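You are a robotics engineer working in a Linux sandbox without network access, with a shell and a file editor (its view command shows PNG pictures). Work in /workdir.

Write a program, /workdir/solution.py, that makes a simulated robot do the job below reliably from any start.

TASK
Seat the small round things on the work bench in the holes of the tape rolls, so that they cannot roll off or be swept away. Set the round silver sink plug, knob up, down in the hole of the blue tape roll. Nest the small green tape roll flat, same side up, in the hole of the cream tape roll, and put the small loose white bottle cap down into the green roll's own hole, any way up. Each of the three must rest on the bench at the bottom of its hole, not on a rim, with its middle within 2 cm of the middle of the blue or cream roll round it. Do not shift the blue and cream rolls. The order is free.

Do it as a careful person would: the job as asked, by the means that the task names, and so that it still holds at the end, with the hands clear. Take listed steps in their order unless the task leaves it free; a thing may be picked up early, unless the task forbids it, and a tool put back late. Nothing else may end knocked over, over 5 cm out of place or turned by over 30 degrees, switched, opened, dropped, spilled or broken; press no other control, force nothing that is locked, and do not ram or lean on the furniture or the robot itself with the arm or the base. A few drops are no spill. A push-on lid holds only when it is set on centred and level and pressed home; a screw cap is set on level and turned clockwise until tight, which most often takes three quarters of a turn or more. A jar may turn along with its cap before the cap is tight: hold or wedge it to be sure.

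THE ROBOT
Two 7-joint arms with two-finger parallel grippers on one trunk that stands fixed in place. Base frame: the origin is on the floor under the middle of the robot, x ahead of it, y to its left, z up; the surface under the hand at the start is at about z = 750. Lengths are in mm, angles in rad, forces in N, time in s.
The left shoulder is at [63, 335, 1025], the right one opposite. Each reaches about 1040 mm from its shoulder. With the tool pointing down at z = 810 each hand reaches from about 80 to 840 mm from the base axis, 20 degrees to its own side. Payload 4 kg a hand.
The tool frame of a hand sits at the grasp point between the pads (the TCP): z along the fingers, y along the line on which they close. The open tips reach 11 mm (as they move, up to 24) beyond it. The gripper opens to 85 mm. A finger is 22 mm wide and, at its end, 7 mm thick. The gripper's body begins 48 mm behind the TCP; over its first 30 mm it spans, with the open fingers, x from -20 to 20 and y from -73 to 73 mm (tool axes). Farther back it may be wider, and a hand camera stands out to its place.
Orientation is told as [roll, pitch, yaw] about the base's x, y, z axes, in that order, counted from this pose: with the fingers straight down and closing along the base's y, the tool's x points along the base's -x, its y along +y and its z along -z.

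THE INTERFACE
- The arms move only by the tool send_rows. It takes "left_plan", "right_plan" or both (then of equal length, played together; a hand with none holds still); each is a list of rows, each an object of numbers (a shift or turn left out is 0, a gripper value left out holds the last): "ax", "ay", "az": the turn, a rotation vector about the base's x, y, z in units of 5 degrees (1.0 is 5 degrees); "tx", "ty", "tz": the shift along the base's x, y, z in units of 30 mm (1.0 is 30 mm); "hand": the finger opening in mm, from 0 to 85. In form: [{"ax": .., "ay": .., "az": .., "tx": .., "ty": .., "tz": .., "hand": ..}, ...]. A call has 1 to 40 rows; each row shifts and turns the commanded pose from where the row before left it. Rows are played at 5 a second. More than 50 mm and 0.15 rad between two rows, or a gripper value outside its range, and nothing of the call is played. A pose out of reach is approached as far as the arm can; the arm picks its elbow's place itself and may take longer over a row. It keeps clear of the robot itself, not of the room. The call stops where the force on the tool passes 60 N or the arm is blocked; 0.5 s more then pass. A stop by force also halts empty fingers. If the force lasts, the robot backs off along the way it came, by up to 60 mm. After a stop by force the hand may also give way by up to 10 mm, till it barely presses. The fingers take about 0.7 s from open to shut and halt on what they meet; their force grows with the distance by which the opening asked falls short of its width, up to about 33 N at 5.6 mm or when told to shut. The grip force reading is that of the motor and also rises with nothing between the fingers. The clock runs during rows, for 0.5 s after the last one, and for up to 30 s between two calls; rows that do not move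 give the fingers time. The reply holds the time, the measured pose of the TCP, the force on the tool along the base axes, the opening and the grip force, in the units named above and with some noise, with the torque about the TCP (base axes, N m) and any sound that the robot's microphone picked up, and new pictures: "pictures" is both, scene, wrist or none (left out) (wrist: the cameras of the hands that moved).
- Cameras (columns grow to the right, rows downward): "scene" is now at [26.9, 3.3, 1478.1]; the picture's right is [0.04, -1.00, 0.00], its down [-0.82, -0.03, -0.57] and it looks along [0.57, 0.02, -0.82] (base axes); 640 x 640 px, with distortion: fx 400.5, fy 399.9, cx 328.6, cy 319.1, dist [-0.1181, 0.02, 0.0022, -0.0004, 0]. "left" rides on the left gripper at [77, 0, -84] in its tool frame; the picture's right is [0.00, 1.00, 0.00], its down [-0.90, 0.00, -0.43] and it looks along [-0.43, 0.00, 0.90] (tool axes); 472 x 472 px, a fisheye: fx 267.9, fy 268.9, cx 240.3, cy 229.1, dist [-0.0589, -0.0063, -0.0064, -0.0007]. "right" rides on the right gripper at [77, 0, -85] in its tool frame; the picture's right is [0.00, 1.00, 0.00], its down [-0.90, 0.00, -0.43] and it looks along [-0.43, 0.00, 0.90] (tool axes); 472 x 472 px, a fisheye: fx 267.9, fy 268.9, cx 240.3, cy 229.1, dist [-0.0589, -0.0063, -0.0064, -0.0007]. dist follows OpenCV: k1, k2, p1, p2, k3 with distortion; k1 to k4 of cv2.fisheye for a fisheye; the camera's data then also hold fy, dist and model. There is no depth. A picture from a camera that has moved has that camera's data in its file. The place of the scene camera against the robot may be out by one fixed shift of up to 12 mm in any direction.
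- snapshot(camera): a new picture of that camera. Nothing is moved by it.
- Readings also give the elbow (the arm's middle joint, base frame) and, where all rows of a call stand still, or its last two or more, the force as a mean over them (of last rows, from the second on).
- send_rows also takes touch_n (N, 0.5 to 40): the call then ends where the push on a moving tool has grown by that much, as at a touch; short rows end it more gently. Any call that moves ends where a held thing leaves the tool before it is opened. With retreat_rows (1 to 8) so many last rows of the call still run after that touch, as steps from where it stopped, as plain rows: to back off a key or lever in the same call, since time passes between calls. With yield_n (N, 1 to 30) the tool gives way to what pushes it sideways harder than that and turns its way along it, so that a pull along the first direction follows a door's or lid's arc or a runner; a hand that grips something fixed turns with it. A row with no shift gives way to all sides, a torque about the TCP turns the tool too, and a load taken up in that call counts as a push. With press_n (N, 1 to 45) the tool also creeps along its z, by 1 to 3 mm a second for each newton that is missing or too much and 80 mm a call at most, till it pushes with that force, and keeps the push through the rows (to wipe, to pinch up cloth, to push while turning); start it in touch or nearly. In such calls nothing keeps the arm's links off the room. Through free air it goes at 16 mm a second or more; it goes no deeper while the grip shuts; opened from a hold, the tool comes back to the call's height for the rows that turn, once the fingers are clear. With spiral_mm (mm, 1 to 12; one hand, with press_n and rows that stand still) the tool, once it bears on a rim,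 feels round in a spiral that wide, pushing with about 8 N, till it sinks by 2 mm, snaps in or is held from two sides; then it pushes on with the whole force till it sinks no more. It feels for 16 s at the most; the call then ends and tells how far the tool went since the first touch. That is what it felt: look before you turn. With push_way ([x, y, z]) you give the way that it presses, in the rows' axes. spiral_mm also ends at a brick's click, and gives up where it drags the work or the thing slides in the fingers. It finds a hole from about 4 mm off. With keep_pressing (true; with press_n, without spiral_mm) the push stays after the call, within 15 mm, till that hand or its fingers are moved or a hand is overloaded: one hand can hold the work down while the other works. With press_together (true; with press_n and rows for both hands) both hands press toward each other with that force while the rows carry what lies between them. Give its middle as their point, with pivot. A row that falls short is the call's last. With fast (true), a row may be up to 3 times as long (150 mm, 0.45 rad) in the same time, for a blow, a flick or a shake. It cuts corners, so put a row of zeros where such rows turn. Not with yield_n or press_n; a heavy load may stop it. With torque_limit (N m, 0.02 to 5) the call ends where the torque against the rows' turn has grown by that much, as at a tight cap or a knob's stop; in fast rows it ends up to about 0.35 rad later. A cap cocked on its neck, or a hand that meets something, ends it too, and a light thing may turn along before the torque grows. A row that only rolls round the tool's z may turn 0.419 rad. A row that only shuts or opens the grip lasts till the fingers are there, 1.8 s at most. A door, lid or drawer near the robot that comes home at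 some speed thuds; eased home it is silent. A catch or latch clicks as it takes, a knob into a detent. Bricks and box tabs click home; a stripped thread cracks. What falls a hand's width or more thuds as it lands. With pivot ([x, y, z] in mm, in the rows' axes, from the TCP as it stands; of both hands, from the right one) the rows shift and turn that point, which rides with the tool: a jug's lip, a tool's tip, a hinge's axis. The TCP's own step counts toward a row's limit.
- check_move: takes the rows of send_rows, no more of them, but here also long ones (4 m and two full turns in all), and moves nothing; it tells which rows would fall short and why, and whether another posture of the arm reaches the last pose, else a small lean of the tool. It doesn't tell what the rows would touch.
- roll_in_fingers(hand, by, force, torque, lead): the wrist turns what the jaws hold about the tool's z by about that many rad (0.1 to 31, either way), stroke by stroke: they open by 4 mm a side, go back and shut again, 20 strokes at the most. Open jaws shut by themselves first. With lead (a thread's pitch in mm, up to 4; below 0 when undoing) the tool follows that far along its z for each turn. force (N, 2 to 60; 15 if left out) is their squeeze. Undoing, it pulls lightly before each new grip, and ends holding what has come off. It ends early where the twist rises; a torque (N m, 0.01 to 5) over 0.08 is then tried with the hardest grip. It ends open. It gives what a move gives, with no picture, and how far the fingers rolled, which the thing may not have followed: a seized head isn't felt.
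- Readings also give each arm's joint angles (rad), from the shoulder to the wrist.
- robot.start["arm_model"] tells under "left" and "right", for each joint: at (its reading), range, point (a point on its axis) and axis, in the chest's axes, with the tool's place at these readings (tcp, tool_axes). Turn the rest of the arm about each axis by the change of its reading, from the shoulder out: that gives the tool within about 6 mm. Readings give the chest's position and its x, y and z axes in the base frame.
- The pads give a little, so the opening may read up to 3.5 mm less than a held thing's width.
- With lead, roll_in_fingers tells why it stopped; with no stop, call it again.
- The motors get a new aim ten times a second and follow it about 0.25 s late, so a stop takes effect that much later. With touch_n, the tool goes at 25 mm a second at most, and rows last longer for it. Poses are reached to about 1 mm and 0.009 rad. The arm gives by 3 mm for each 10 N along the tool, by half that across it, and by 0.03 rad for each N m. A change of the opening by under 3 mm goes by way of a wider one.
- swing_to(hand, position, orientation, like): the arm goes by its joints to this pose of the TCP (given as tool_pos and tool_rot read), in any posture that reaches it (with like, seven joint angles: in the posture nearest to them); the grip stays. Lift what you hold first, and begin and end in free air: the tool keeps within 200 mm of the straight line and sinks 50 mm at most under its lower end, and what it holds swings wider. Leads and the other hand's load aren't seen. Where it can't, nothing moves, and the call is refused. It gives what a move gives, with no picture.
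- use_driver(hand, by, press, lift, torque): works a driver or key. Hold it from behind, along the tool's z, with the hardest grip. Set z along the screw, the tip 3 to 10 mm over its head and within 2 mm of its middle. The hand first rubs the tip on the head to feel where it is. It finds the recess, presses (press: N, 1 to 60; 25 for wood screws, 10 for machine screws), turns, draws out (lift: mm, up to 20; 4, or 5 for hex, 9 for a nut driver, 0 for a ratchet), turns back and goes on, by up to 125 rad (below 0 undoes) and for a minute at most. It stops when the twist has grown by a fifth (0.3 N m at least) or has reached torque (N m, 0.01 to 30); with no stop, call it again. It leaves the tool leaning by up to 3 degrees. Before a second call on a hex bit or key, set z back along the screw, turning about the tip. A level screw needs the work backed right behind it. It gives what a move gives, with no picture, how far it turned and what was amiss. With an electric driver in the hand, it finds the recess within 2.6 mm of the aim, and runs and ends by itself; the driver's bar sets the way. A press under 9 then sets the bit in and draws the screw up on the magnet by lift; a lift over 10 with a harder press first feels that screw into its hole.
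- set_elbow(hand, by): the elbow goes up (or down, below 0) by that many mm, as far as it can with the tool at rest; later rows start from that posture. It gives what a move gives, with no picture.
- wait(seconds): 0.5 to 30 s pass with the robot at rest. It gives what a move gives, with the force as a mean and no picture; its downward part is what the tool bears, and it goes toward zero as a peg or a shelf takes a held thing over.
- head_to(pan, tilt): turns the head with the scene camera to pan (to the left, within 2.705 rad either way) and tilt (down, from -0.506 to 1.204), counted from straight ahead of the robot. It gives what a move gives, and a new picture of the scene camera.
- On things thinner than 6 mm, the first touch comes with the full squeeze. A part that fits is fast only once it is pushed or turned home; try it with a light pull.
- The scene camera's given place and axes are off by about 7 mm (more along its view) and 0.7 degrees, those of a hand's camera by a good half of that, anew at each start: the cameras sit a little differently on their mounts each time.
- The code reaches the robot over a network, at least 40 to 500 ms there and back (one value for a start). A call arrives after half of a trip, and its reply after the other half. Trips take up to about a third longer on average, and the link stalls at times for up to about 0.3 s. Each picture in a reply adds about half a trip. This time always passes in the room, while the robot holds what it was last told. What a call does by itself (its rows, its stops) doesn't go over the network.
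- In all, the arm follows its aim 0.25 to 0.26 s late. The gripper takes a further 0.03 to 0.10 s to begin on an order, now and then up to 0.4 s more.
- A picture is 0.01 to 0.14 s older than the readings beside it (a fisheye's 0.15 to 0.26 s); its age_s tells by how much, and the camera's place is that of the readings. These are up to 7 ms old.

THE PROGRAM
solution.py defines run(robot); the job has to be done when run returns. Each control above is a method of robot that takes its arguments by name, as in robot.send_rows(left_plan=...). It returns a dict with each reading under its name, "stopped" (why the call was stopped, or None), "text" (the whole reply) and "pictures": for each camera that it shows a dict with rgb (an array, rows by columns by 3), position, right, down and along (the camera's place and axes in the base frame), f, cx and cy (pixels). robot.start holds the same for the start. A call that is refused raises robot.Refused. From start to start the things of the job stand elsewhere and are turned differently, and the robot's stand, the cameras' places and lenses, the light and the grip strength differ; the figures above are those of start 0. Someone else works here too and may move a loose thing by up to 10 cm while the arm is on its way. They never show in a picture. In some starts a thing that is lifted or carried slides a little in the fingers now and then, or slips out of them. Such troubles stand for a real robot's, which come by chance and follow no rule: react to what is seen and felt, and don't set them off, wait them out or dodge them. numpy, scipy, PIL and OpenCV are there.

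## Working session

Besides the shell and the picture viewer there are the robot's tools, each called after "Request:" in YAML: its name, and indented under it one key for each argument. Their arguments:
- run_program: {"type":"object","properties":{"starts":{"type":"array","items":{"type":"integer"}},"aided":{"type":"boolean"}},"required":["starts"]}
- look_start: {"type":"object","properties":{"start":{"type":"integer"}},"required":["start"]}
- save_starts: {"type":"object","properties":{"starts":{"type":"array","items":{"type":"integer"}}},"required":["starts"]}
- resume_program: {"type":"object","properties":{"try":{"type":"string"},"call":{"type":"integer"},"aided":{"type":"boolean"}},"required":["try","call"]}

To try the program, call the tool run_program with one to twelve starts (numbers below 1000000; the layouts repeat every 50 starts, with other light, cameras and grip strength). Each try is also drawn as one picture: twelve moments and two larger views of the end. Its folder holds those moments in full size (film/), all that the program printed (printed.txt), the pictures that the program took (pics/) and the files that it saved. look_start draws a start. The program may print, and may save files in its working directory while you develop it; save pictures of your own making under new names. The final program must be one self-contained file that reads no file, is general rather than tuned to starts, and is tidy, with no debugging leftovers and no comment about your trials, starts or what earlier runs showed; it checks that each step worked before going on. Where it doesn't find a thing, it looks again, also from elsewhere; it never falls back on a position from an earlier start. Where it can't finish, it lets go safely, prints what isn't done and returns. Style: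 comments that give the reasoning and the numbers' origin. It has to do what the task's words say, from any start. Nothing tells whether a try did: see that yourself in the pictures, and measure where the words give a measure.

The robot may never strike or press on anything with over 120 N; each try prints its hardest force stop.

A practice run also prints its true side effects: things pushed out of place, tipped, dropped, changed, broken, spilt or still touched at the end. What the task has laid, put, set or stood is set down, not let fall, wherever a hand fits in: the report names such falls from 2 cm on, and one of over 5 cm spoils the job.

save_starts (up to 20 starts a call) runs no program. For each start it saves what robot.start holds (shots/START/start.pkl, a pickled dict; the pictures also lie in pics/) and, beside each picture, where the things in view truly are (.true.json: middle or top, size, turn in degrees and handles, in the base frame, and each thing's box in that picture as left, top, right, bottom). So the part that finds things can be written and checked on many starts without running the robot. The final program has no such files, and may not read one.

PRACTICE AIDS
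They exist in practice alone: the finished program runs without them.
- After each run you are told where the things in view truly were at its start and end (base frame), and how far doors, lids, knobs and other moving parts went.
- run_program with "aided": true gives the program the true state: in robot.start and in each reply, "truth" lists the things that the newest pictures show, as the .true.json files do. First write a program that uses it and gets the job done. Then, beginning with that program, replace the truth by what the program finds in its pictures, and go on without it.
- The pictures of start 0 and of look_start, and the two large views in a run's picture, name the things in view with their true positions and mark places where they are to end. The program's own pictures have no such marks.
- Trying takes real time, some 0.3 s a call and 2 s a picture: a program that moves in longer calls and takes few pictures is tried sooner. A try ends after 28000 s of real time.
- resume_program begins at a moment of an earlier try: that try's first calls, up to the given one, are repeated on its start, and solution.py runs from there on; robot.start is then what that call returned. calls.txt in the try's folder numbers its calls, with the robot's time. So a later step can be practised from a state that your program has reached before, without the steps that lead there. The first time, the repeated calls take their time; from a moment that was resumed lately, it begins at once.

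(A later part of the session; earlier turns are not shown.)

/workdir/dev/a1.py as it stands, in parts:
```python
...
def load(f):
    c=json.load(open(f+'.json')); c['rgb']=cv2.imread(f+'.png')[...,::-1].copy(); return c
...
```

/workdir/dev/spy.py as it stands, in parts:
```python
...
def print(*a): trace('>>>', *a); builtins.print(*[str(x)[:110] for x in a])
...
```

View /workdir/dev/a.png

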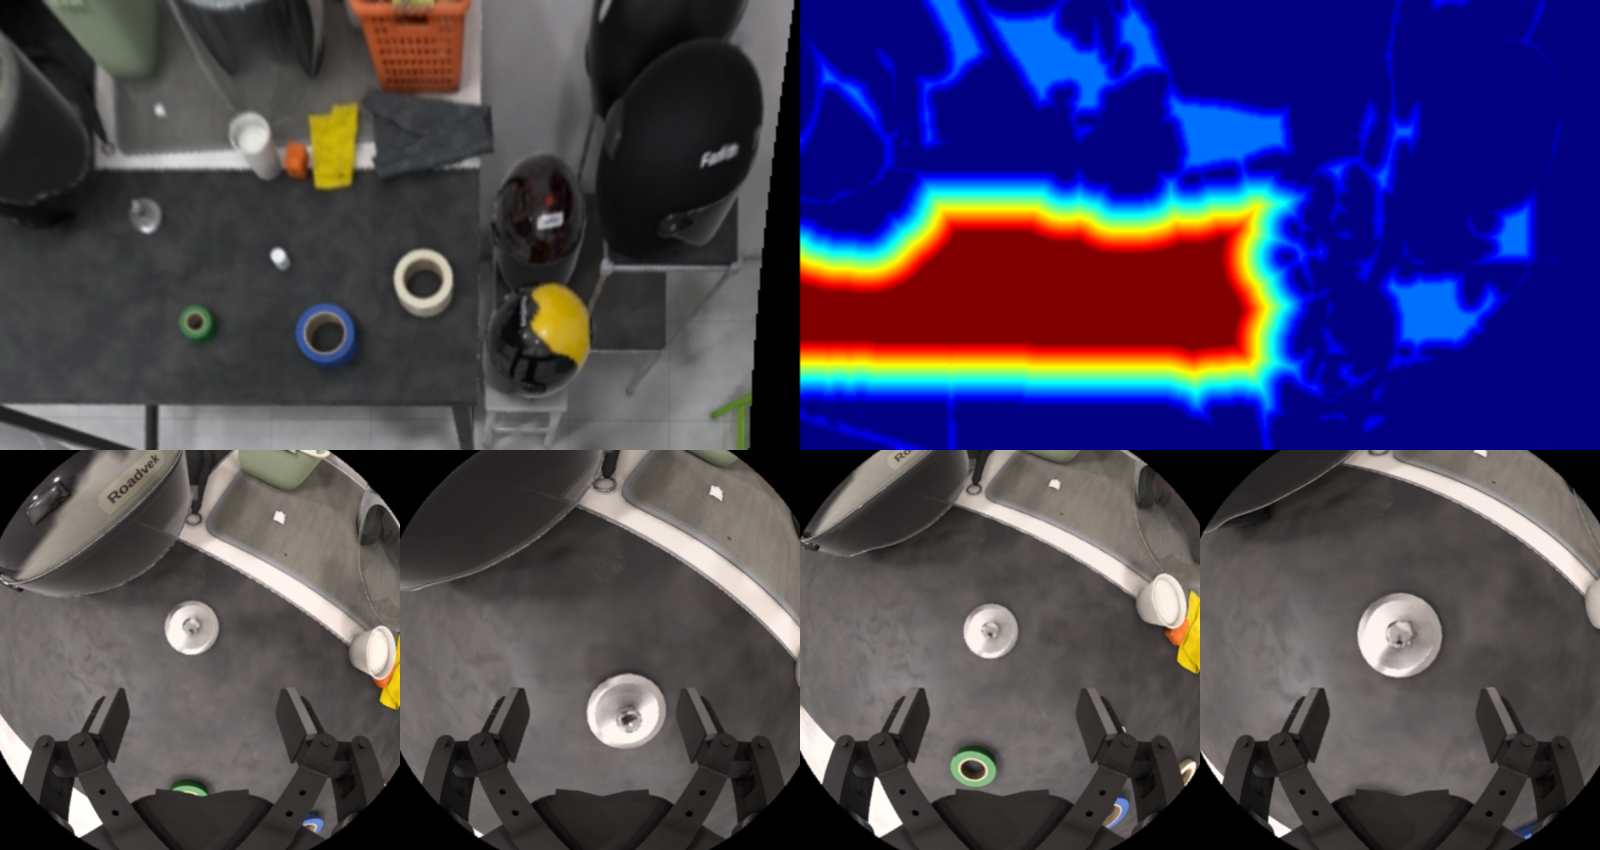

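```bash
cd /workdir; grep -E ' (seat|calibrate) ' runs/008_start3/trace.txt | cut -c1-130 | head -9;  grep -E ' (seat|calibrate|pick) ' runs/008_start11/trace.txt | cut -c1-130 | head -14; python3 - <<'EOF'
import pickle,numpy as np
for k in range(20):
    s=pickle.load(open(f'/workdir/shots/{k}/start.pkl','rb'))
    T={}
    import json,glob
    for f in glob.glob(f'/workdir/shots/{k}/pics/*.true.json'):
        d=json.load(open(f)); d=d if isinstance(d,list) else [v for v in d.values() if isinstance(v,list) and v and isinstance(v[0],dict)][0]
        for t in d:
            if t['name'] in('plug','insulating tape','yellow oil bottle cap','masking tape'): T.setdefault(t['name'][:4],set()).add(tuple(int(x) for x in t['centre'][:2]))
    print(k,T)
EOF
```

```text
  4   17.7 l calibrate  n18 [423.  336.3 924. ] w 85.3 0.2 q [-0.3  0.1 -0.3  2.2  0.1  0.5 -0.1]  
  5   20.9 l calibrate  n11 [442.2 382.2 824.5] w 85.3 0.0 q [-1.1  0.7 -0.9  2.1  0.3  0.4  1.1]  
  6   24.2 l calibrate  n12 [420.2 345.3 802. ] w 85.3 0.1 q [-0.   0.5  0.   2.2 -0.   0.3  0. ]  
  7   27.3 l calibrate  n11 [441.3 305.2 824.7] w 85.3 0.1 q [ 1.1  0.7  0.9  2.2 -0.3  0.4 -1. ]  
 21   68.9 l seat       n3  [463.1 342.9 820. ] w 20.3 24.6 q [-0.   0.5 -0.   2.2 -0.   0.2  0. ]  
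 22   69.9 l seat       n1  [463.2 342.9 820. ] w 20.3 24.0 q [-0.   0.5 -0.   2.2 -0.   0.2  0. ]  
 23   70.9 l seat       n1  [461.3 343.4 818.7] w 20.3 24.4 q [-0.   0.5 -0.   2.2 -0.   0.2  0. ]  
 24   73.7 l seat       n9  [462.  343.5 788.3] w 20.3 24.1 q [-0.   0.6 -0.   2.2 -0.   0.1  0. ] stopped in row 9 (left hand): t
 25   74.9 l seat       n1  [462.  343.5 788.3] w 32.9 0.1 q [-0.   0.6 -0.   2.2 -0.   0.1  0. ]  
  4   19.5 r calibrate  n12 [ 548.8 -251.1  925.7] w 85.2 0.1 q [-0.   0.3 -0.3  2.   0.2  0.4 -0.2]  
  5   22.4 r calibrate  n11 [ 580.2 -213.3  824.7] w 85.2 0.2 q [ 0.8  0.8  0.6  1.7  0.1  0.6 -1.3]  
  6   25.3 r calibrate  n11 [ 560.6 -259.3  803.8] w 85.2 0.0 q [ 0.1  0.6 -0.   2.1  0.5 -0.  -0.5]  
  7   28.2 r calibrate  n11 [ 593.2 -290.7  824.7] w 85.2 0.1 q [-0.8  1.1 -1.1  1.7  0.8  0.8  0.7]  
 11   40.7 r pick       n5  [982.6 -19.7 820. ] w 45.5 0.1 q [ 0.3  1.5 -0.4  0.4  0.6  0.4 -0.2]  
 12   43.7 r pick       n8  [981.  -20.2 784.8] w 45.5 0.0 q [ 0.3  1.5 -0.4  0.4  0.6  0.3 -0.2]  
 13   45.4 r pick       n1  [981.  -20.2 785.1] w 20.3 42.4 q [ 0.3  1.5 -0.4  0.4  0.6  0.3 -0.2]  
 20   62.1 r pick       n4  [845.5 -59.2 820.3] w 45.1 0.2 q [ 0.2  1.2 -0.4  0.6  0.4  0.9 -0.1]  
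 21   64.4 r pick       n8  [846.8 -60.9 787.6] w 45.1 0.0 q [ 0.2  1.3 -0.4  0.6  0.4  0.9 -0.1]  
 22   65.2 r pick       n1  [846.7 -61.8 788.5] w 45.1 0.1 q [ 0.2  1.3 -0.4  0.6  0.4  0.9 -0.1]  
 23   66.9 r pick       n1  [846.8 -61.8 788.6] w 20.4 42.8 q [ 0.2  1.3 -0.4  0.6  0.4  0.9 -0.1]  
 26   74.8 r seat       n3  [ 596.8 -249.8  818.7] w 20.4 42.9 q [ 0.   0.6 -0.1  2.   0.5  0.1 -0.5]  
 27   75.6 r seat       n1  [ 598.1 -249.4  820.7] w 20.4 42.3 q [ 0.   0.6 -0.1  1.9  0.5  0.1 -0.5]  
 28   76.4 r seat       n1  [ 598.  -249.5  820.6] w 20.4 43.0 q [ 0.   0.6 -0.1  1.9  0.5  0.1 -0.5]  
0 {'plug': {(894, 302)}, 'insu': {(983, 99)}, 'yell': {(785, -21)}, 'mask': {(640, 108), (567, -124)}}
1 {'plug': {(824, 317)}, 'insu': {(747, 118)}, 'yell': {(750, 14)}, 'mask': {(431, -67), (575, -29)}}
2 {'plug': {(924, 196)}, 'insu': {(772, 112)}, 'yell': {(785, -21)}, 'mask': {(501, -95), (595, -191)}}
3 {'plug': {(712, 718)}, 'insu': {(489, 601)}, 'yell': {(620, 440)}, 'mask': {(569, 154), (464, 343)}}
4 {'plug': {(793, 207)}, 'insu': {(885, 262)}, 'yell': {(714, -21)}, 'mask': {(444, 33), (573, -147)}}
5 {'plug': {(960, 114)}, 'insu': {(735, 91)}, 'yell': {(785, -21)}, 'mask': {(668, -234), (491, -85)}}
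6 {'plug': {(842, 1)}, 'insu': {(684, 142)}, 'yell': {(785, -92)}, 'mask': {(486, -66), (681, -300)}}
7 {'plug': {(885, 305)}, 'insu': {(740, 85)}, 'yell': {(785, -21)}, 'mask': {(605, -237), (523, -25)}}
8 {'plug': {(768, 178)}, 'insu': {(737, 277)}, 'yell': {(750, 14)}, 'mask': {(595, -190), (605, 37)}}
9 {'plug': {(734, 149)}, 'insu': {(600, 172)}, 'yell': {(714, -21)}, 'mask': {(508, 74), (417, -76)}}
10 {'plug': {(923, 152)}, 'insu': {(841, 386)}, 'yell': {(785, -21)}, 'mask': {(779, 198), (622, -141)}}
11 {'plug': {(991, -15)}, 'insu': {(898, 211)}, 'yell': {(750, -56)}, 'mask': {(602, -249), (669, 132)}}
12 {'plug': {(964, 84)}, 'insu': {(743, 36)}, 'yell': {(750, -56)}, 'mask': {(479, -136), (612, -32)}}
13 {'plug': {(866, -39)}, 'insu': {(836, 206)}, 'yell': {(785, -92)}, 'mask': {(551, -117), (771, 70)}}
14 {'plug': {(779, -40)}, 'insu': {(837, 205)}, 'yell': {(750, -127)}, 'mask': {(533, -155), (623, 14)}}
15 {'plug': {(900, 111)}, 'insu': {(751, 64)}, 'yell': {(750, -56)}, 'mask': {(462, -60), (650, -261)}}
16 {'plug': {(915, 37)}, 'insu': {(886, 183)}, 'yell': {(714, -21)}, 'mask': {(567, -219), (473, 67)}}
17 {'plug': {(677, 781)}, 'insu': {(457, 696)}, 'yell': {(570, 490)}, 'mask': {(608, 201), (429, 568)}}
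18 {'plug': {(964, 77)}, 'insu': {(752, 291)}, 'yell': {(750, -56)}, 'mask': {(726, -192), (518, -112)}}
19 {'plug': {(843, -72)}, 'insu': {(938, 251)}, 'yell': {(750, -56)}, 'mask': {(634, 72), (613, -252)}}
```

```bash
cd /workdir/dev; ls -la; cat build.sh; wc -l p*.py; cat p0_head.py p1_vision.py
```

```text
total 12888
drwxr-xr-x 2 agent agent    4096 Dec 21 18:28 .
drwxr-xr-x 7 agent agent    4096 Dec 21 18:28 ..
-rw-r--r-- 1 agent agent 1305550 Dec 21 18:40 a.png
-rw-r--r-- 1 agent agent    9980 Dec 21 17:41 a1.py
-rw-r--r-- 1 agent agent 3221163 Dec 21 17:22 b.png
-rw-r--r-- 1 agent agent    3240 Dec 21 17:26 ba.py
-rw-r--r-- 1 agent agent    3198 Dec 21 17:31 ba2.py
-rw-r--r-- 1 agent agent    2346 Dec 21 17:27 base.py
-rwxr-xr-x 1 agent agent     269 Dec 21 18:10 build.sh
-rw-r--r-- 1 agent agent     948 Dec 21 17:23 cam.py
-rw-r--r-- 1 agent agent     496 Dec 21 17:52 data.py
-rw-r--r-- 1 agent agent    1381 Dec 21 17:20 e1.py
-rw-r--r-- 1 agent agent    2412 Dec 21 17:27 e2.py
-rw-r--r-- 1 agent agent 2573302 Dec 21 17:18 m0.png
-rw-r--r-- 1 agent agent 2520535 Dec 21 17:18 m1.png
-rw-r--r-- 1 agent agent 2519498 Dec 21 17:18 m2.png
-rw-r--r-- 1 agent agent  847230 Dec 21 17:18 m3.png
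-rw-r--r-- 1 agent agent     840 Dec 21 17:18 mont.py
-rw-r--r-- 1 agent agent     483 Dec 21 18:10 p0_head.py
-rw-r--r-- 1 agent agent   14227 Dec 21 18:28 p1_vision.py
-rw-r--r-- 1 agent agent    9026 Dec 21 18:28 p2_motion.py
-rw-r--r-- 1 agent agent   22014 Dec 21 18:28 p3_job.py
-rw-r--r-- 1 agent agent   45750 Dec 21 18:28 prog.py
-rw-r--r-- 1 agent agent    1484 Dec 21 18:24 show.py
-rw-r--r-- 1 agent agent    3812 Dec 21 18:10 spy.py
-rw-r--r-- 1 agent agent    1139 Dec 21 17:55 t.py
-rw-r--r-- 1 agent agent    2403 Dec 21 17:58 t_fit.py
-rw-r--r-- 1 agent agent    1010 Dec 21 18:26 t_held.py
-rw-r--r-- 1 agent agent     940 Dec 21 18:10 t_scene.py
-rw-r--r-- 1 agent agent     472 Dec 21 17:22 tile.py
-rwxr-xr-x 1 agent agent      85 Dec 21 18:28 tr.sh
#!/bin/bash
# build.sh [extra dev files]: the program, followed by the named development tails
cd /workdir/dev; cat p0_head.py p1_vision.py p2_motion.py p3_job.py > prog.py; cat prog.py "$@" > ../solution.py; python3 -m py_compile ../solution.py; rm -rf ../__pycache__
    7 p0_head.py
  284 p1_vision.py
  179 p2_motion.py
  416 p3_job.py
  886 prog.py
 1772 total
"""Seats the plug in the blue roll, the green roll in the cream roll and the cap in the green roll.

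The head camera gives rough places. A hand camera, calibrated on a big roll, then measures each
thing by fitting its circles to the edges in the picture. A thing is carried low and round the
others, measured again in the fingers, lowered into its hole and looked at once more. Whatever
goes amiss, the hand lets go and the step begins anew from what is seen. Lengths are in mm.
"""
from collections import namedtuple

import cv2
import numpy as np
from scipy import ndimage
from scipy.linalg import block_diag
from scipy.optimize import least_squares
from scipy.spatial.transform import Rotation

BENCH = 750.0  # height of the bench top, from the task

# Sizes of the things in mm: outer radius, height, radius of the hole.
Shape = namedtuple("Shape", "radius height hole")
SHAPES = {
    "blue": Shape(56.0, 25.0, 38.0),
    "cream": Shape(56.0, 25.0, 38.0),
    "green": Shape(31.0, 19.0, 17.2),
    "plug": Shape(34.0, 27.0, 0.0),
    "cap": Shape(14.0, 18.0, 0.0),
}
# The circles that show as sharp edges: radius, height over the thing's foot, and +1 where the
# brighter side is inside. Blur moves an edge by about 0.3 mm toward its dark side; the radii
# include that. The plug's disc is widest 6 mm up; the cap's lit wall shows its foot as well.
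CIRCLES = {
    "blue": [(56.3, 25.0, 1), (37.7, 25.0, -1)],
    "cream": [(56.3, 25.0, 1), (37.7, 25.0, -1)],
    "green": [(31.2, 19.0, 1), (17.0, 19.0, -1)],
    "plug": [(33.6, 6.0, 1)],
    "cap": [(13.8, 18.0, 1), (14.0, 0.0, 1)],
}
# What a thing looks like from afar: the height of the plane in which to look, and rings round
# its middle (from, to, colour, weight). It mostly has bare bench round it, but not inside a roll;
# the cap is white all over from above, but only a pale ring when it is upside down.
PATTERNS = {
    "blue": (25.0, [(43, 54, "blue", 1.0), (0, 32, "not blue", 1.0), (78, 90, "bench", 0.7)]),
    "cream": (25.0, [(43, 54, "white", 1.0), (17, 32, "not white", 1.0), (78, 90, "bench", 0.7)]),
    "green": (19.0, [(22, 30, "green", 1.0), (0, 12, "not green", 1.0), (46, 56, "bench", 0.6)]),
    "plug": (8.0, [(20, 30, "pale", 1.0), (0, 20, "pale", 1.0), (42, 52, "not pale", 1.0), (42, 52, "bench", 0.6)]),
    "cap": (12.0, [(8, 13, "pale", 1.0), (0, 12, "white", 0.5), (23, 31, "not pale", 1.0), (23, 31, "bench", 0.5)]),
}

# A place is [x, y, z, lean about x, lean about y] of the middle of a thing's foot. A fit may move
# it along the rows of a freedom, by no more than a row's length either way.
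ON_BENCH = np.diag([15.0, 15.0, 0.0, 0.0, 0.0])[:2]
LOOSE = np.diag([20.0, 20.0, 15.0, 0.7, 0.7])
MOUNT_FREEDOM = np.diag([15.0] * 3 + [0.025] * 3)  # three times the error that the task states
Fit = namedtuple("Fit", "place support mount")


def unit(angle):
    return np.stack([np.cos(angle), np.sin(angle)], -1)


def ramp(value, low, high):
    return np.clip((value - low) / (high - low), 0.0, 1.0)


def standing(xy, height=0.0):
    """The place of a level thing whose foot is that high over the bench."""
    return np.array([xy[0], xy[1], BENCH + height, 0.0, 0.0])


def between_pads(heading):
    """The freedom of a held thing: the pads fix it sideways, but it can slide along them and down."""
    return np.array([[*8.0 * unit(heading), 0, 0, 0], [*unit(heading + np.pi / 2), 0, 0, 0], [0, 0, 9.0, 0, 0]])


def lean_axes(place):
    return Rotation.from_rotvec([place[3], place[4], 0.0]).as_matrix()


class View:
    """A picture with its camera; mount is the camera's true pose against the given one."""

    def __init__(self, picture, mount=np.zeros(6)):
        self.picture = picture
        self.rgb = picture["rgb"]
        self.fisheye = picture["model"] == "fisheye"
        self.focal = np.array([picture["f"], picture["fy"]])
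        self.centre = np.array([picture["cx"], picture["cy"]])
        self.dist = picture["dist"]
        given = np.array([picture["right"], picture["down"], picture["along"]]).T
        self.position = picture["position"] + given @ mount[:3]
        self.axes = given @ Rotation.from_rotvec(mount[3:]).as_matrix()

    def _fisheye_gain(self, angle):
        return np.polyval([*self.dist[3::-1], 1.0], angle**2)

    def project(self, points):
        """Pixels of points; NaN where they are outside the picture."""
        local = (points - self.position) @ self.axes
        side = np.linalg.norm(local[..., :2], axis=-1, keepdims=True) + 1e-9
        angle = np.arctan2(side, local[..., 2:])
        if self.fisheye:
            flat = local[..., :2] / side * angle * self._fisheye_gain(angle)
        else:
            k1, k2, p1, p2, k3 = self.dist
            flat = local[..., :2] / np.maximum(local[..., 2:], 1.0)
            square = (flat**2).sum(-1, keepdims=True)
            skew = np.array([p2, p1])
            gain = np.polyval([k3, k2, k1, 1.0], square) + 2 * (flat @ skew)[..., None]
            flat = flat * gain + square * skew
        pixels = flat * self.focal + self.centre
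        # The fisheye's lit circle ends 1.0 rad off its axis; no lens model holds beyond that.
        seen = (angle < 1.0) & (pixels > 0) & (pixels < np.array(self.rgb.shape[1::-1]) - 1)
        return np.where(seen.all(-1, keepdims=True), pixels, np.nan)

    def sample(self, points):
        """Colours at a two-dimensional array of points; NaN outside the picture."""
        pixels = self.project(points).astype(np.float32)
        colours = cv2.remap(self.rgb.astype(np.float32), np.nan_to_num(pixels), None, cv2.INTER_LINEAR)
        colours[np.isnan(pixels[..., 0])] = np.nan
        return colours


class TopView:
    """A picture laid onto a level plane, and sorted into colours relative to the bench's own."""

    def __init__(self, view, low, high, height, cell):
        self.low, self.cell = np.asarray(low, float), cell
        self.xy = np.stack(np.meshgrid(*(np.arange(a, b, cell) for a, b in zip(low, high)), indexing="ij"), -1)
        colours = np.log(4.0 + view.sample(np.insert(self.xy, 2, BENCH + height, axis=-1)))
        self.seen = np.isfinite(colours[..., 0])
        # Taking the bench's colour off removes the light's brightness and cast. What is left in
        # (red, green, blue) is about (0.1, 0.4, 0.85) for the blue roll, (0, 0.5, 0.1) for the
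        # green one, 1.0 to 1.2 for cream and white and 0.3 to 1.2 for the mirroring plug.
        relative = np.nan_to_num(colours - self._bench_colour(colours[self.seen]))
        red, green, blue = np.moveaxis(relative, -1, 0)
        least, most = relative.min(-1), relative.max(-1)
        grey = 1 - ramp(most - least, 0.2, 0.35)
        self.share = {
            "blue": ramp(blue - red, 0.25, 0.55),
            "green": ramp(green - np.maximum(red, blue), 0.1, 0.28),
            "white": ramp(least, 0.4, 0.8) * grey,
            "pale": ramp(least, 0.1, 0.45) * grey,
            "bench": (1 - ramp(most, 0.25, 0.5)) * ramp(least, -0.7, -0.4) * grey,
        }
        self.share.update({"not " + name: 1 - share for name, share in self.share.items()})

    @staticmethod
    def _bench_colour(colours):
        """The commonest colour of the darker pixels; the black gripper is darker still."""
        if len(colours) < 100:
            return np.zeros(3)
        brightness = colours.mean(-1)
        top = np.percentile(brightness, 60)
        counts, edges = np.histogram(brightness, 60, (np.percentile(brightness, 97) - 1.7, top + 1e-3))
        peak = edges[ndimage.gaussian_filter1d(counts.astype(float), 3).argmax()]
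        return np.median(colours[np.argsort(abs(brightness - peak))[: len(colours) // 5]], axis=0)

    def ring_mean(self, image, inner, outer):
        steps = np.arange(-int(outer / self.cell), int(outer / self.cell) + 1) * self.cell
        radius = np.hypot(*np.meshgrid(steps, steps))
        kernel = ((radius >= inner) & (radius <= outer)).astype(np.float32)
        return cv2.filter2D((image * self.seen).astype(np.float32), -1, kernel / kernel.sum(),
                            borderType=cv2.BORDER_CONSTANT)


def candidates(view, name, low, high):
    """Spots between the corners low and high that have the thing's colours, the likeliest first."""
    height, rings = PATTERNS[name]
    top = TopView(view, low, high, height, 2.0)
    score = np.prod([1 - weight + weight * top.ring_mean(top.share[colour], inner, outer)
                     for inner, outer, colour, weight in rings], axis=0)
    score = ndimage.gaussian_filter(score, 1.0)
    peaks = (score == ndimage.maximum_filter(score, 15)) & (score > 0.12)
    return top.xy[peaks][np.argsort(-score[peaks])][:4]


def find_edges(view, name, place, window):
    """Edge points within window mm of the thing's circles, and how many were looked for.

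    Each circle gives (radius, height, rays to its edge points in the camera's axes).
    """
    axes = lean_axes(place)
    outward = np.insert(unit(np.arange(72) * np.pi / 36), 2, 0.0, axis=-1) @ axes.T
    step = 0.25
    offsets = np.arange(-window - 1.5, window + 1.51, step)
    camera = view.position - place[:3]
    found, sought = [], 0
    for radius, height, sign in CIRCLES[name]:
        middle = place[:3] + height * axes[:, 2]
        colours = view.sample(middle + outward[:, None] * (radius + offsets)[None, :, None])
        # White and silver stand out from every roll in their weakest colour, the rolls from the
        # bench in their strongest.
        profile = colours.max(-1) if SHAPES[name].hole else colours.min(-1)
        usable = np.isfinite(profile).all(1)
        if sign > 0 and name != "plug":
            # Where the outer wall shows as a thin strip, its top edge blurs into its foot.
            wall = (outward @ camera - radius) * SHAPES[name].height / (camera @ axes[:, 2])
            usable &= (wall > 2.5) | (wall < 0.4) if height > 0 else wall > 0.4
        profile = ndimage.gaussian_filter1d(np.nan_to_num(profile), 2, axis=1)
        slope = -sign * np.gradient(profile, step, axis=1)
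        rows = np.arange(len(profile))
        best = slope[:, 6:-6].argmax(1) + 6
        before, peak, after = (slope[rows, best + k] for k in (-1, 0, 1))
        # The bench's mottle and the grain change by under 6 % a mm.
        sharp = usable & (peak >= np.maximum(before, after)) & (peak > 0.06 * (profile[rows, best] + 15))
        offset = offsets[best] + step * 0.5 * (before - after) / np.minimum(before - 2 * peak + after, -1e-6)
        points = middle + outward * (radius + offset)[:, None]
        found.append((radius, height, (points[sharp] - view.position) @ view.axes))
        sought += usable.sum()
    return found, sought


def edge_errors(view, edges, place):
    """How far, in the circles' planes, the edge points lie outside their circles."""
    normal = lean_axes(place)[:, 2]
    errors = []
    for radius, height, rays in edges:
        camera = view.position - place[:3] - height * normal
        rays = rays @ view.axes.T
        points = camera - rays * (camera @ normal / (rays @ normal))[:, None]
        errors.append(np.linalg.norm(points, axis=1) - radius)
    return np.concatenate(errors)


def fit_thing(pictures, mount, name, guess, freedom, windows=(5.0, 2.5, 1.2), calibrate=False):
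    """Fits the thing's circles, and on request the camera's mount, to the edges in pictures.

    guess is one place, or one for each picture to start its edge search from. The fit's support
    is the share of the circles that has an edge within 0.6 mm, in the picture with the least.
    """
    starts = np.broadcast_to(guess, (len(pictures), 5))
    prior = np.concatenate([starts.mean(0), mount])
    moves = block_diag(freedom, MOUNT_FREEDOM[: 6 * calibrate])
    state = np.zeros(len(moves))

    def unpack(state):
        return np.split(prior + state @ moves, [5])

    def errors(state, edges):
        place, mount = unpack(state)
        return [edge_errors(View(picture, mount), found, place) for picture, (found, _) in zip(pictures, edges)]

    for window in windows:
        edges = [find_edges(View(picture, mount), name, start, window) for picture, start in zip(pictures, starts)]
        state = least_squares(lambda state: np.concatenate(errors(state, edges) + [1.5 * state]), state,
                              bounds=(-1.0, 1.0), loss="cauchy", f_scale=0.25 * window, max_nfev=15).x
        place, mount = unpack(state)
        starts = [place] * len(pictures)
    support = min((abs(error) < 0.6).sum() / max(sought, 50)
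                  for error, (_, sought) in zip(errors(state, edges), edges))
    return Fit(place, support, mount)


def cap_on_its_side(view, xy):
    """The cap's place if the pale blob at the spot is its 28 by 18 mm side view, else None."""
    shape = SHAPES["cap"]
    top = TopView(view, xy - 60.0, xy + 60.0, shape.radius, 0.5)
    blobs = ndimage.label(top.share["pale"] > 0.5)[0]
    label = np.bincount(blobs[np.linalg.norm(top.xy - xy, axis=-1) < 10.0], minlength=2)[1:].argmax() + 1
    points = top.xy[blobs == label].astype(np.float32)
    if len(points) * top.cell**2 < 300.0:
        return None
    middle, sides, degrees = cv2.minAreaRect(points)
    axis = np.radians(degrees + 90.0 * (sides[1] < sides[0]))
    if not (16.0 < min(sides) < 24.0 < max(sides) < 32.0):
        return None
    return np.array([*middle - unit(axis) * shape.height / 2, BENCH + shape.radius, *unit(axis + np.pi / 2) * np.pi / 2])


def recognise(picture, mount, name, near, known, thorough):
    """The thing's place from a hand camera's picture of the spot near, or None.

    Colours and the known spots only give guesses; the circles' edges decide. If nothing flat on
    the bench fits, a thorough search tries what a slip can leave: on a rim, or on its side.
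    """
    view = View(picture, mount)
    spots = [*candidates(view, name, near - 300.0, near + 300.0), *known]
    flat = [fit_thing([picture], mount, name, standing(xy), ON_BENCH) for xy in spots]
    best = max(flat, key=lambda fit: fit.support, default=None)
    if best is None or best.support > 0.65 or not thorough or name not in GRIPS:
        return best.place if best and best.support > 0.65 else None
    perched = []
    for xy in spots:
        for height in (12.0, 25.0):
            under = xy + (view.position[:2] - xy) * height / (view.position[2] - BENCH)
            perched.append(fit_thing([picture], mount, name, standing(under, height), LOOSE, (8.0, 5.0, 2.5, 1.2)))
    best = max(perched, key=lambda fit: fit.support)
    if best.support > 0.65:
        return best.place
    lying = (cap_on_its_side(view, xy) for xy in spots if name == "cap")
    return next((place for place in lying if place is not None), None)
```

```bash
cd /workdir/dev; cat p2_motion.py
```

```text
SHOULDER = {"left": np.array([63.0, 335.0, 1025.0]), "right": np.array([63.0, -335.0, 1025.0])}
# Here an arm is out of the other's way and out of the head's view of the bench.
PARK = {"left": np.array([175.0, 750.0, 1080.0]), "right": np.array([450.0, -520.0, 1080.0])}
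FINGERS_DOWN = np.diag([-1.0, 1.0, -1.0])
WRIST = 309.5  # from the wrist's middle to the TCP, in the arm model
OPEN = 85.0
TILTS = np.radians(np.arange(71))  # beyond 70 degrees the gripper's body would meet the bench
# At this tilt the hand camera looks straight down on what the fingers hold, and it stands only
# 34 mm instead of 77 mm out toward whatever is behind the thing.
USUAL_TILT = np.radians(25)

# The hand works with its camera ahead. heading is the way that the camera stands out, and the
# fingers point forward along it by tilt; so they always close along a level line.
Pose = namedtuple("Pose", "position heading tilt")


class Setback(Exception):
    """A step did not go as meant; the hand lets go and the step begins anew with a look."""


class Hopeless(Exception):
    """Another attempt at the step would be of no use."""


def azimuth(hand, xy):
    away = xy[..., :2] - SHOULDER[hand][:2]
    return np.arctan2(away[..., 1], away[..., 0])


def tool_axes(heading, tilt):
    return Rotation.from_euler("zyz", [np.pi, -tilt, heading]).as_matrix() @ FINGERS_DOWN


def tips_at(xy, height, heading, tilt, opening):
    """The pose with the fingertips either side of xy, their lowest corner that high over the bench."""
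    # The fingers swing on 57 mm links: their tips are 11 mm beyond the TCP when open, 24 when shut.
    beyond = np.sqrt(57.15**2 - (opening / 2 - 5.9) ** 2) - 32.85
    # The pads are 22 mm wide. The more they tilt, the nearer their low corner is brought to xy,
    # since that corner is what reaches down along a round thing's side.
    back = beyond * np.sin(tilt) - 11 * np.cos(tilt) + 11 * np.tan(np.pi / 4 - tilt)
    z = BENCH + height + beyond * np.cos(tilt) + 11 * np.sin(tilt)
    return Pose(np.append(xy[:2] - back * unit(heading), z), heading, tilt)


def raised(pose, by):
    return pose._replace(position=pose.position + [0.0, 0.0, by])


# Where the wrist is at each tilt, for fingertips on the bench at the origin and heading 0.
WRIST_PLACES = np.array([tips_at(np.zeros(2), 0.0, 0.0, tilt, 30.0).position - WRIST * tool_axes(0.0, tilt)[:, 2]
                         for tilt in TILTS])


def reachable(hand, xy, turn=0.0, heights=(5.0, 50.0)):
    """For each of TILTS, whether the tips get to xy, heading that far off the line from the shoulder.

    The arm model lets the wrist be 260 to 735 mm from the shoulder. Some of that is left unused,
    as the arm is exact only with a bend in the elbow; the steepest tilts are the last resort.
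    """
    ahead = unit(azimuth(hand, xy) + turn)[..., None, :] * WRIST_PLACES[:, :1]
    level = np.linalg.norm(xy[..., None, :2] + ahead - SHOULDER[hand][:2], axis=-1)
    spans = np.array([np.hypot(level, WRIST_PLACES[:, 2] + height - SHOULDER[hand][2]) for height in heights])
    return ((spans > 330.0) & (spans < np.interp(TILTS, [0.8, 1.15], [715.0, 730.0]))).all(0)


def nearest_tilt(allowed, wanted=USUAL_TILT):
    return TILTS[allowed][abs(TILTS[allowed] - wanted).argmin()]


class Arm:
    """One arm: its last readings, its commanded pose (aim) and its camera's mount once measured."""

    def __init__(self, robot, hand):
        self.robot, self.hand = robot, hand
        self.mount = None
        self.parked = False
        self._read(robot.start)
        # Count the heading's full turns so that coming round to the working heading brings the
        # last joint to the middle of its range and not against its end.
        last_joint = robot.start[hand + "_joint angles"][6] * robot.start["arm_model"][hand]["axis"][6][2]
        self._aim_as_measured(azimuth(hand, self.position) + last_joint)

    def _read(self, reply):
        self.position = np.array(reply[self.hand + "_tool_pos"])
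        self.axes = Rotation.from_euler("xyz", reply[self.hand + "_tool_rot"]).as_matrix() @ FINGERS_DOWN
        self.opening = reply[self.hand + "_gripper_width"]
        self.picture = (reply.get("pictures") or {}).get(self.hand)

    def _aim_as_measured(self, near_heading):
        heading = np.arctan2(self.axes[0, 1], -self.axes[1, 1])
        heading += 2 * np.pi * np.round((near_heading - heading) / (2 * np.pi))
        self.aim = Pose(self.position, heading, np.arctan2(self.axes[:2, 2] @ unit(heading), -self.axes[2, 2]))

    def _send(self, rows, **options):
        reply = self.robot.send_rows(**{self.hand + "_plan": rows}, **options)
        self._read(reply)
        return reply["stopped"]

    def _rows_to(self, poses, step):
        """Rows along straight lines through the poses, each with the heading that it ends at."""
        last = self.aim
        for pose in poses:
            turn = np.hypot(pose.heading - last.heading, pose.tilt - last.tilt)
            count = 1 + int(max(np.linalg.norm(pose.position - last.position) / step, turn / 0.13))
            angles = np.linspace(last[1:], pose[1:], count + 1)
            for before, after in zip(angles, angles[1:]):
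                spin = Rotation.from_matrix(tool_axes(*after) @ tool_axes(*before).T).as_rotvec()
                values = [*(spin / np.radians(5)), *((pose.position - last.position) / count / 30)]
                yield dict(zip(("ax", "ay", "az", "tx", "ty", "tz"), map(float, values))), after[0]
            last = pose

    def move(self, *poses, step=45.0, opening=None, picture=False, gently=False):
        """Goes through the poses, step mm a row. Going gently it halts at a touch, and says so."""
        rows, headings = map(list, zip(*self._rows_to(poses, step)))
        if opening is not None:
            rows[0]["hand"] = float(opening)
        if picture:
            rows += [{"tx": 0.0}] * 3  # the arm is 0.25 s late and the picture 0.26 s old
        self.parked = False
        for first in range(0, len(rows), 40):
            options = {"touch_n": 3.0} if gently else {}  # well over the force reading's noise
            if picture and first + 40 >= len(rows):
                options["pictures"] = "wrist"
            stopped = self._send(rows[first:first + 40], **options)
            if stopped:
                self._aim_as_measured(np.mean(headings[min(first, len(headings) - 1):first + 40]))
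                if gently and "as was asked" in stopped:
                    return True
                raise Setback(stopped)
        self.aim = poses[-1]
        if np.linalg.norm(self.position - self.aim.position) > 10.0:
            self._aim_as_measured(self.aim.heading)
            raise Setback("the arm fell short of its aim")
        return False

    def correct(self, position):
        """Takes out the millimetre or two by which a long move misses."""
        for _ in range(2):
            miss = position - self.position
            if np.linalg.norm(miss) > 0.8:
                self.move(self.aim._replace(position=self.aim.position + miss))

    def grip(self, opening):
        self._send([{"hand": float(np.clip(opening, 0.0, OPEN))}])

    def swing(self, goal, **options):
        """Goes round the shoulder, on an arc that keeps high for as long as it can."""
        shoulder = SHOULDER[self.hand][:2]
        start, end = (np.array([np.linalg.norm(pose.position[:2] - shoulder), azimuth(self.hand, pose.position),
                                pose.position[2], pose.heading, pose.tilt]) for pose in (self.aim, goal))
        poses = []
        for share in (0.25, 0.5, 0.75):
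            distance, angle, z, heading, tilt = start + share * (end - start)
            z += abs(end[2] - start[2]) * share * (1 - share)
            poses.append(Pose(np.append(shoulder + distance * unit(angle), z), heading, tilt))
        self.move(*poses, goal, **options)

    def travel(self, goal, **options):
        (self.swing if self.parked else self.move)(goal, **options)

    def park(self):
        if not self.parked:
            self.swing(Pose(PARK[self.hand], azimuth(self.hand, PARK[self.hand]), 0.0), opening=OPEN)
            self.parked = True

    def look_at(self, xy, height, turn=0.0):
        """A picture of the spot, with the tips that high and short of it, out of the camera's way."""
        outward = unit(azimuth(self.hand, xy))
        for nearer in sorted(range(-100, 500, 20), key=abs):
            spot = xy[:2] - 45.0 * unit(azimuth(self.hand, xy) + turn) - nearer * outward
            # A turned hand gains no reach by tilting; it would only look away from the spot.
            tilts = reachable(self.hand, spot, turn, (height,)) & ((turn == 0) | (TILTS <= USUAL_TILT))
            if tilts.any():
                pose = tips_at(spot, height, azimuth(self.hand, spot) + turn, nearest_tilt(tilts), OPEN)
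                self.travel(pose, opening=OPEN, picture=True)
                return self.picture
        raise Setback("no view of the spot is within reach")
```

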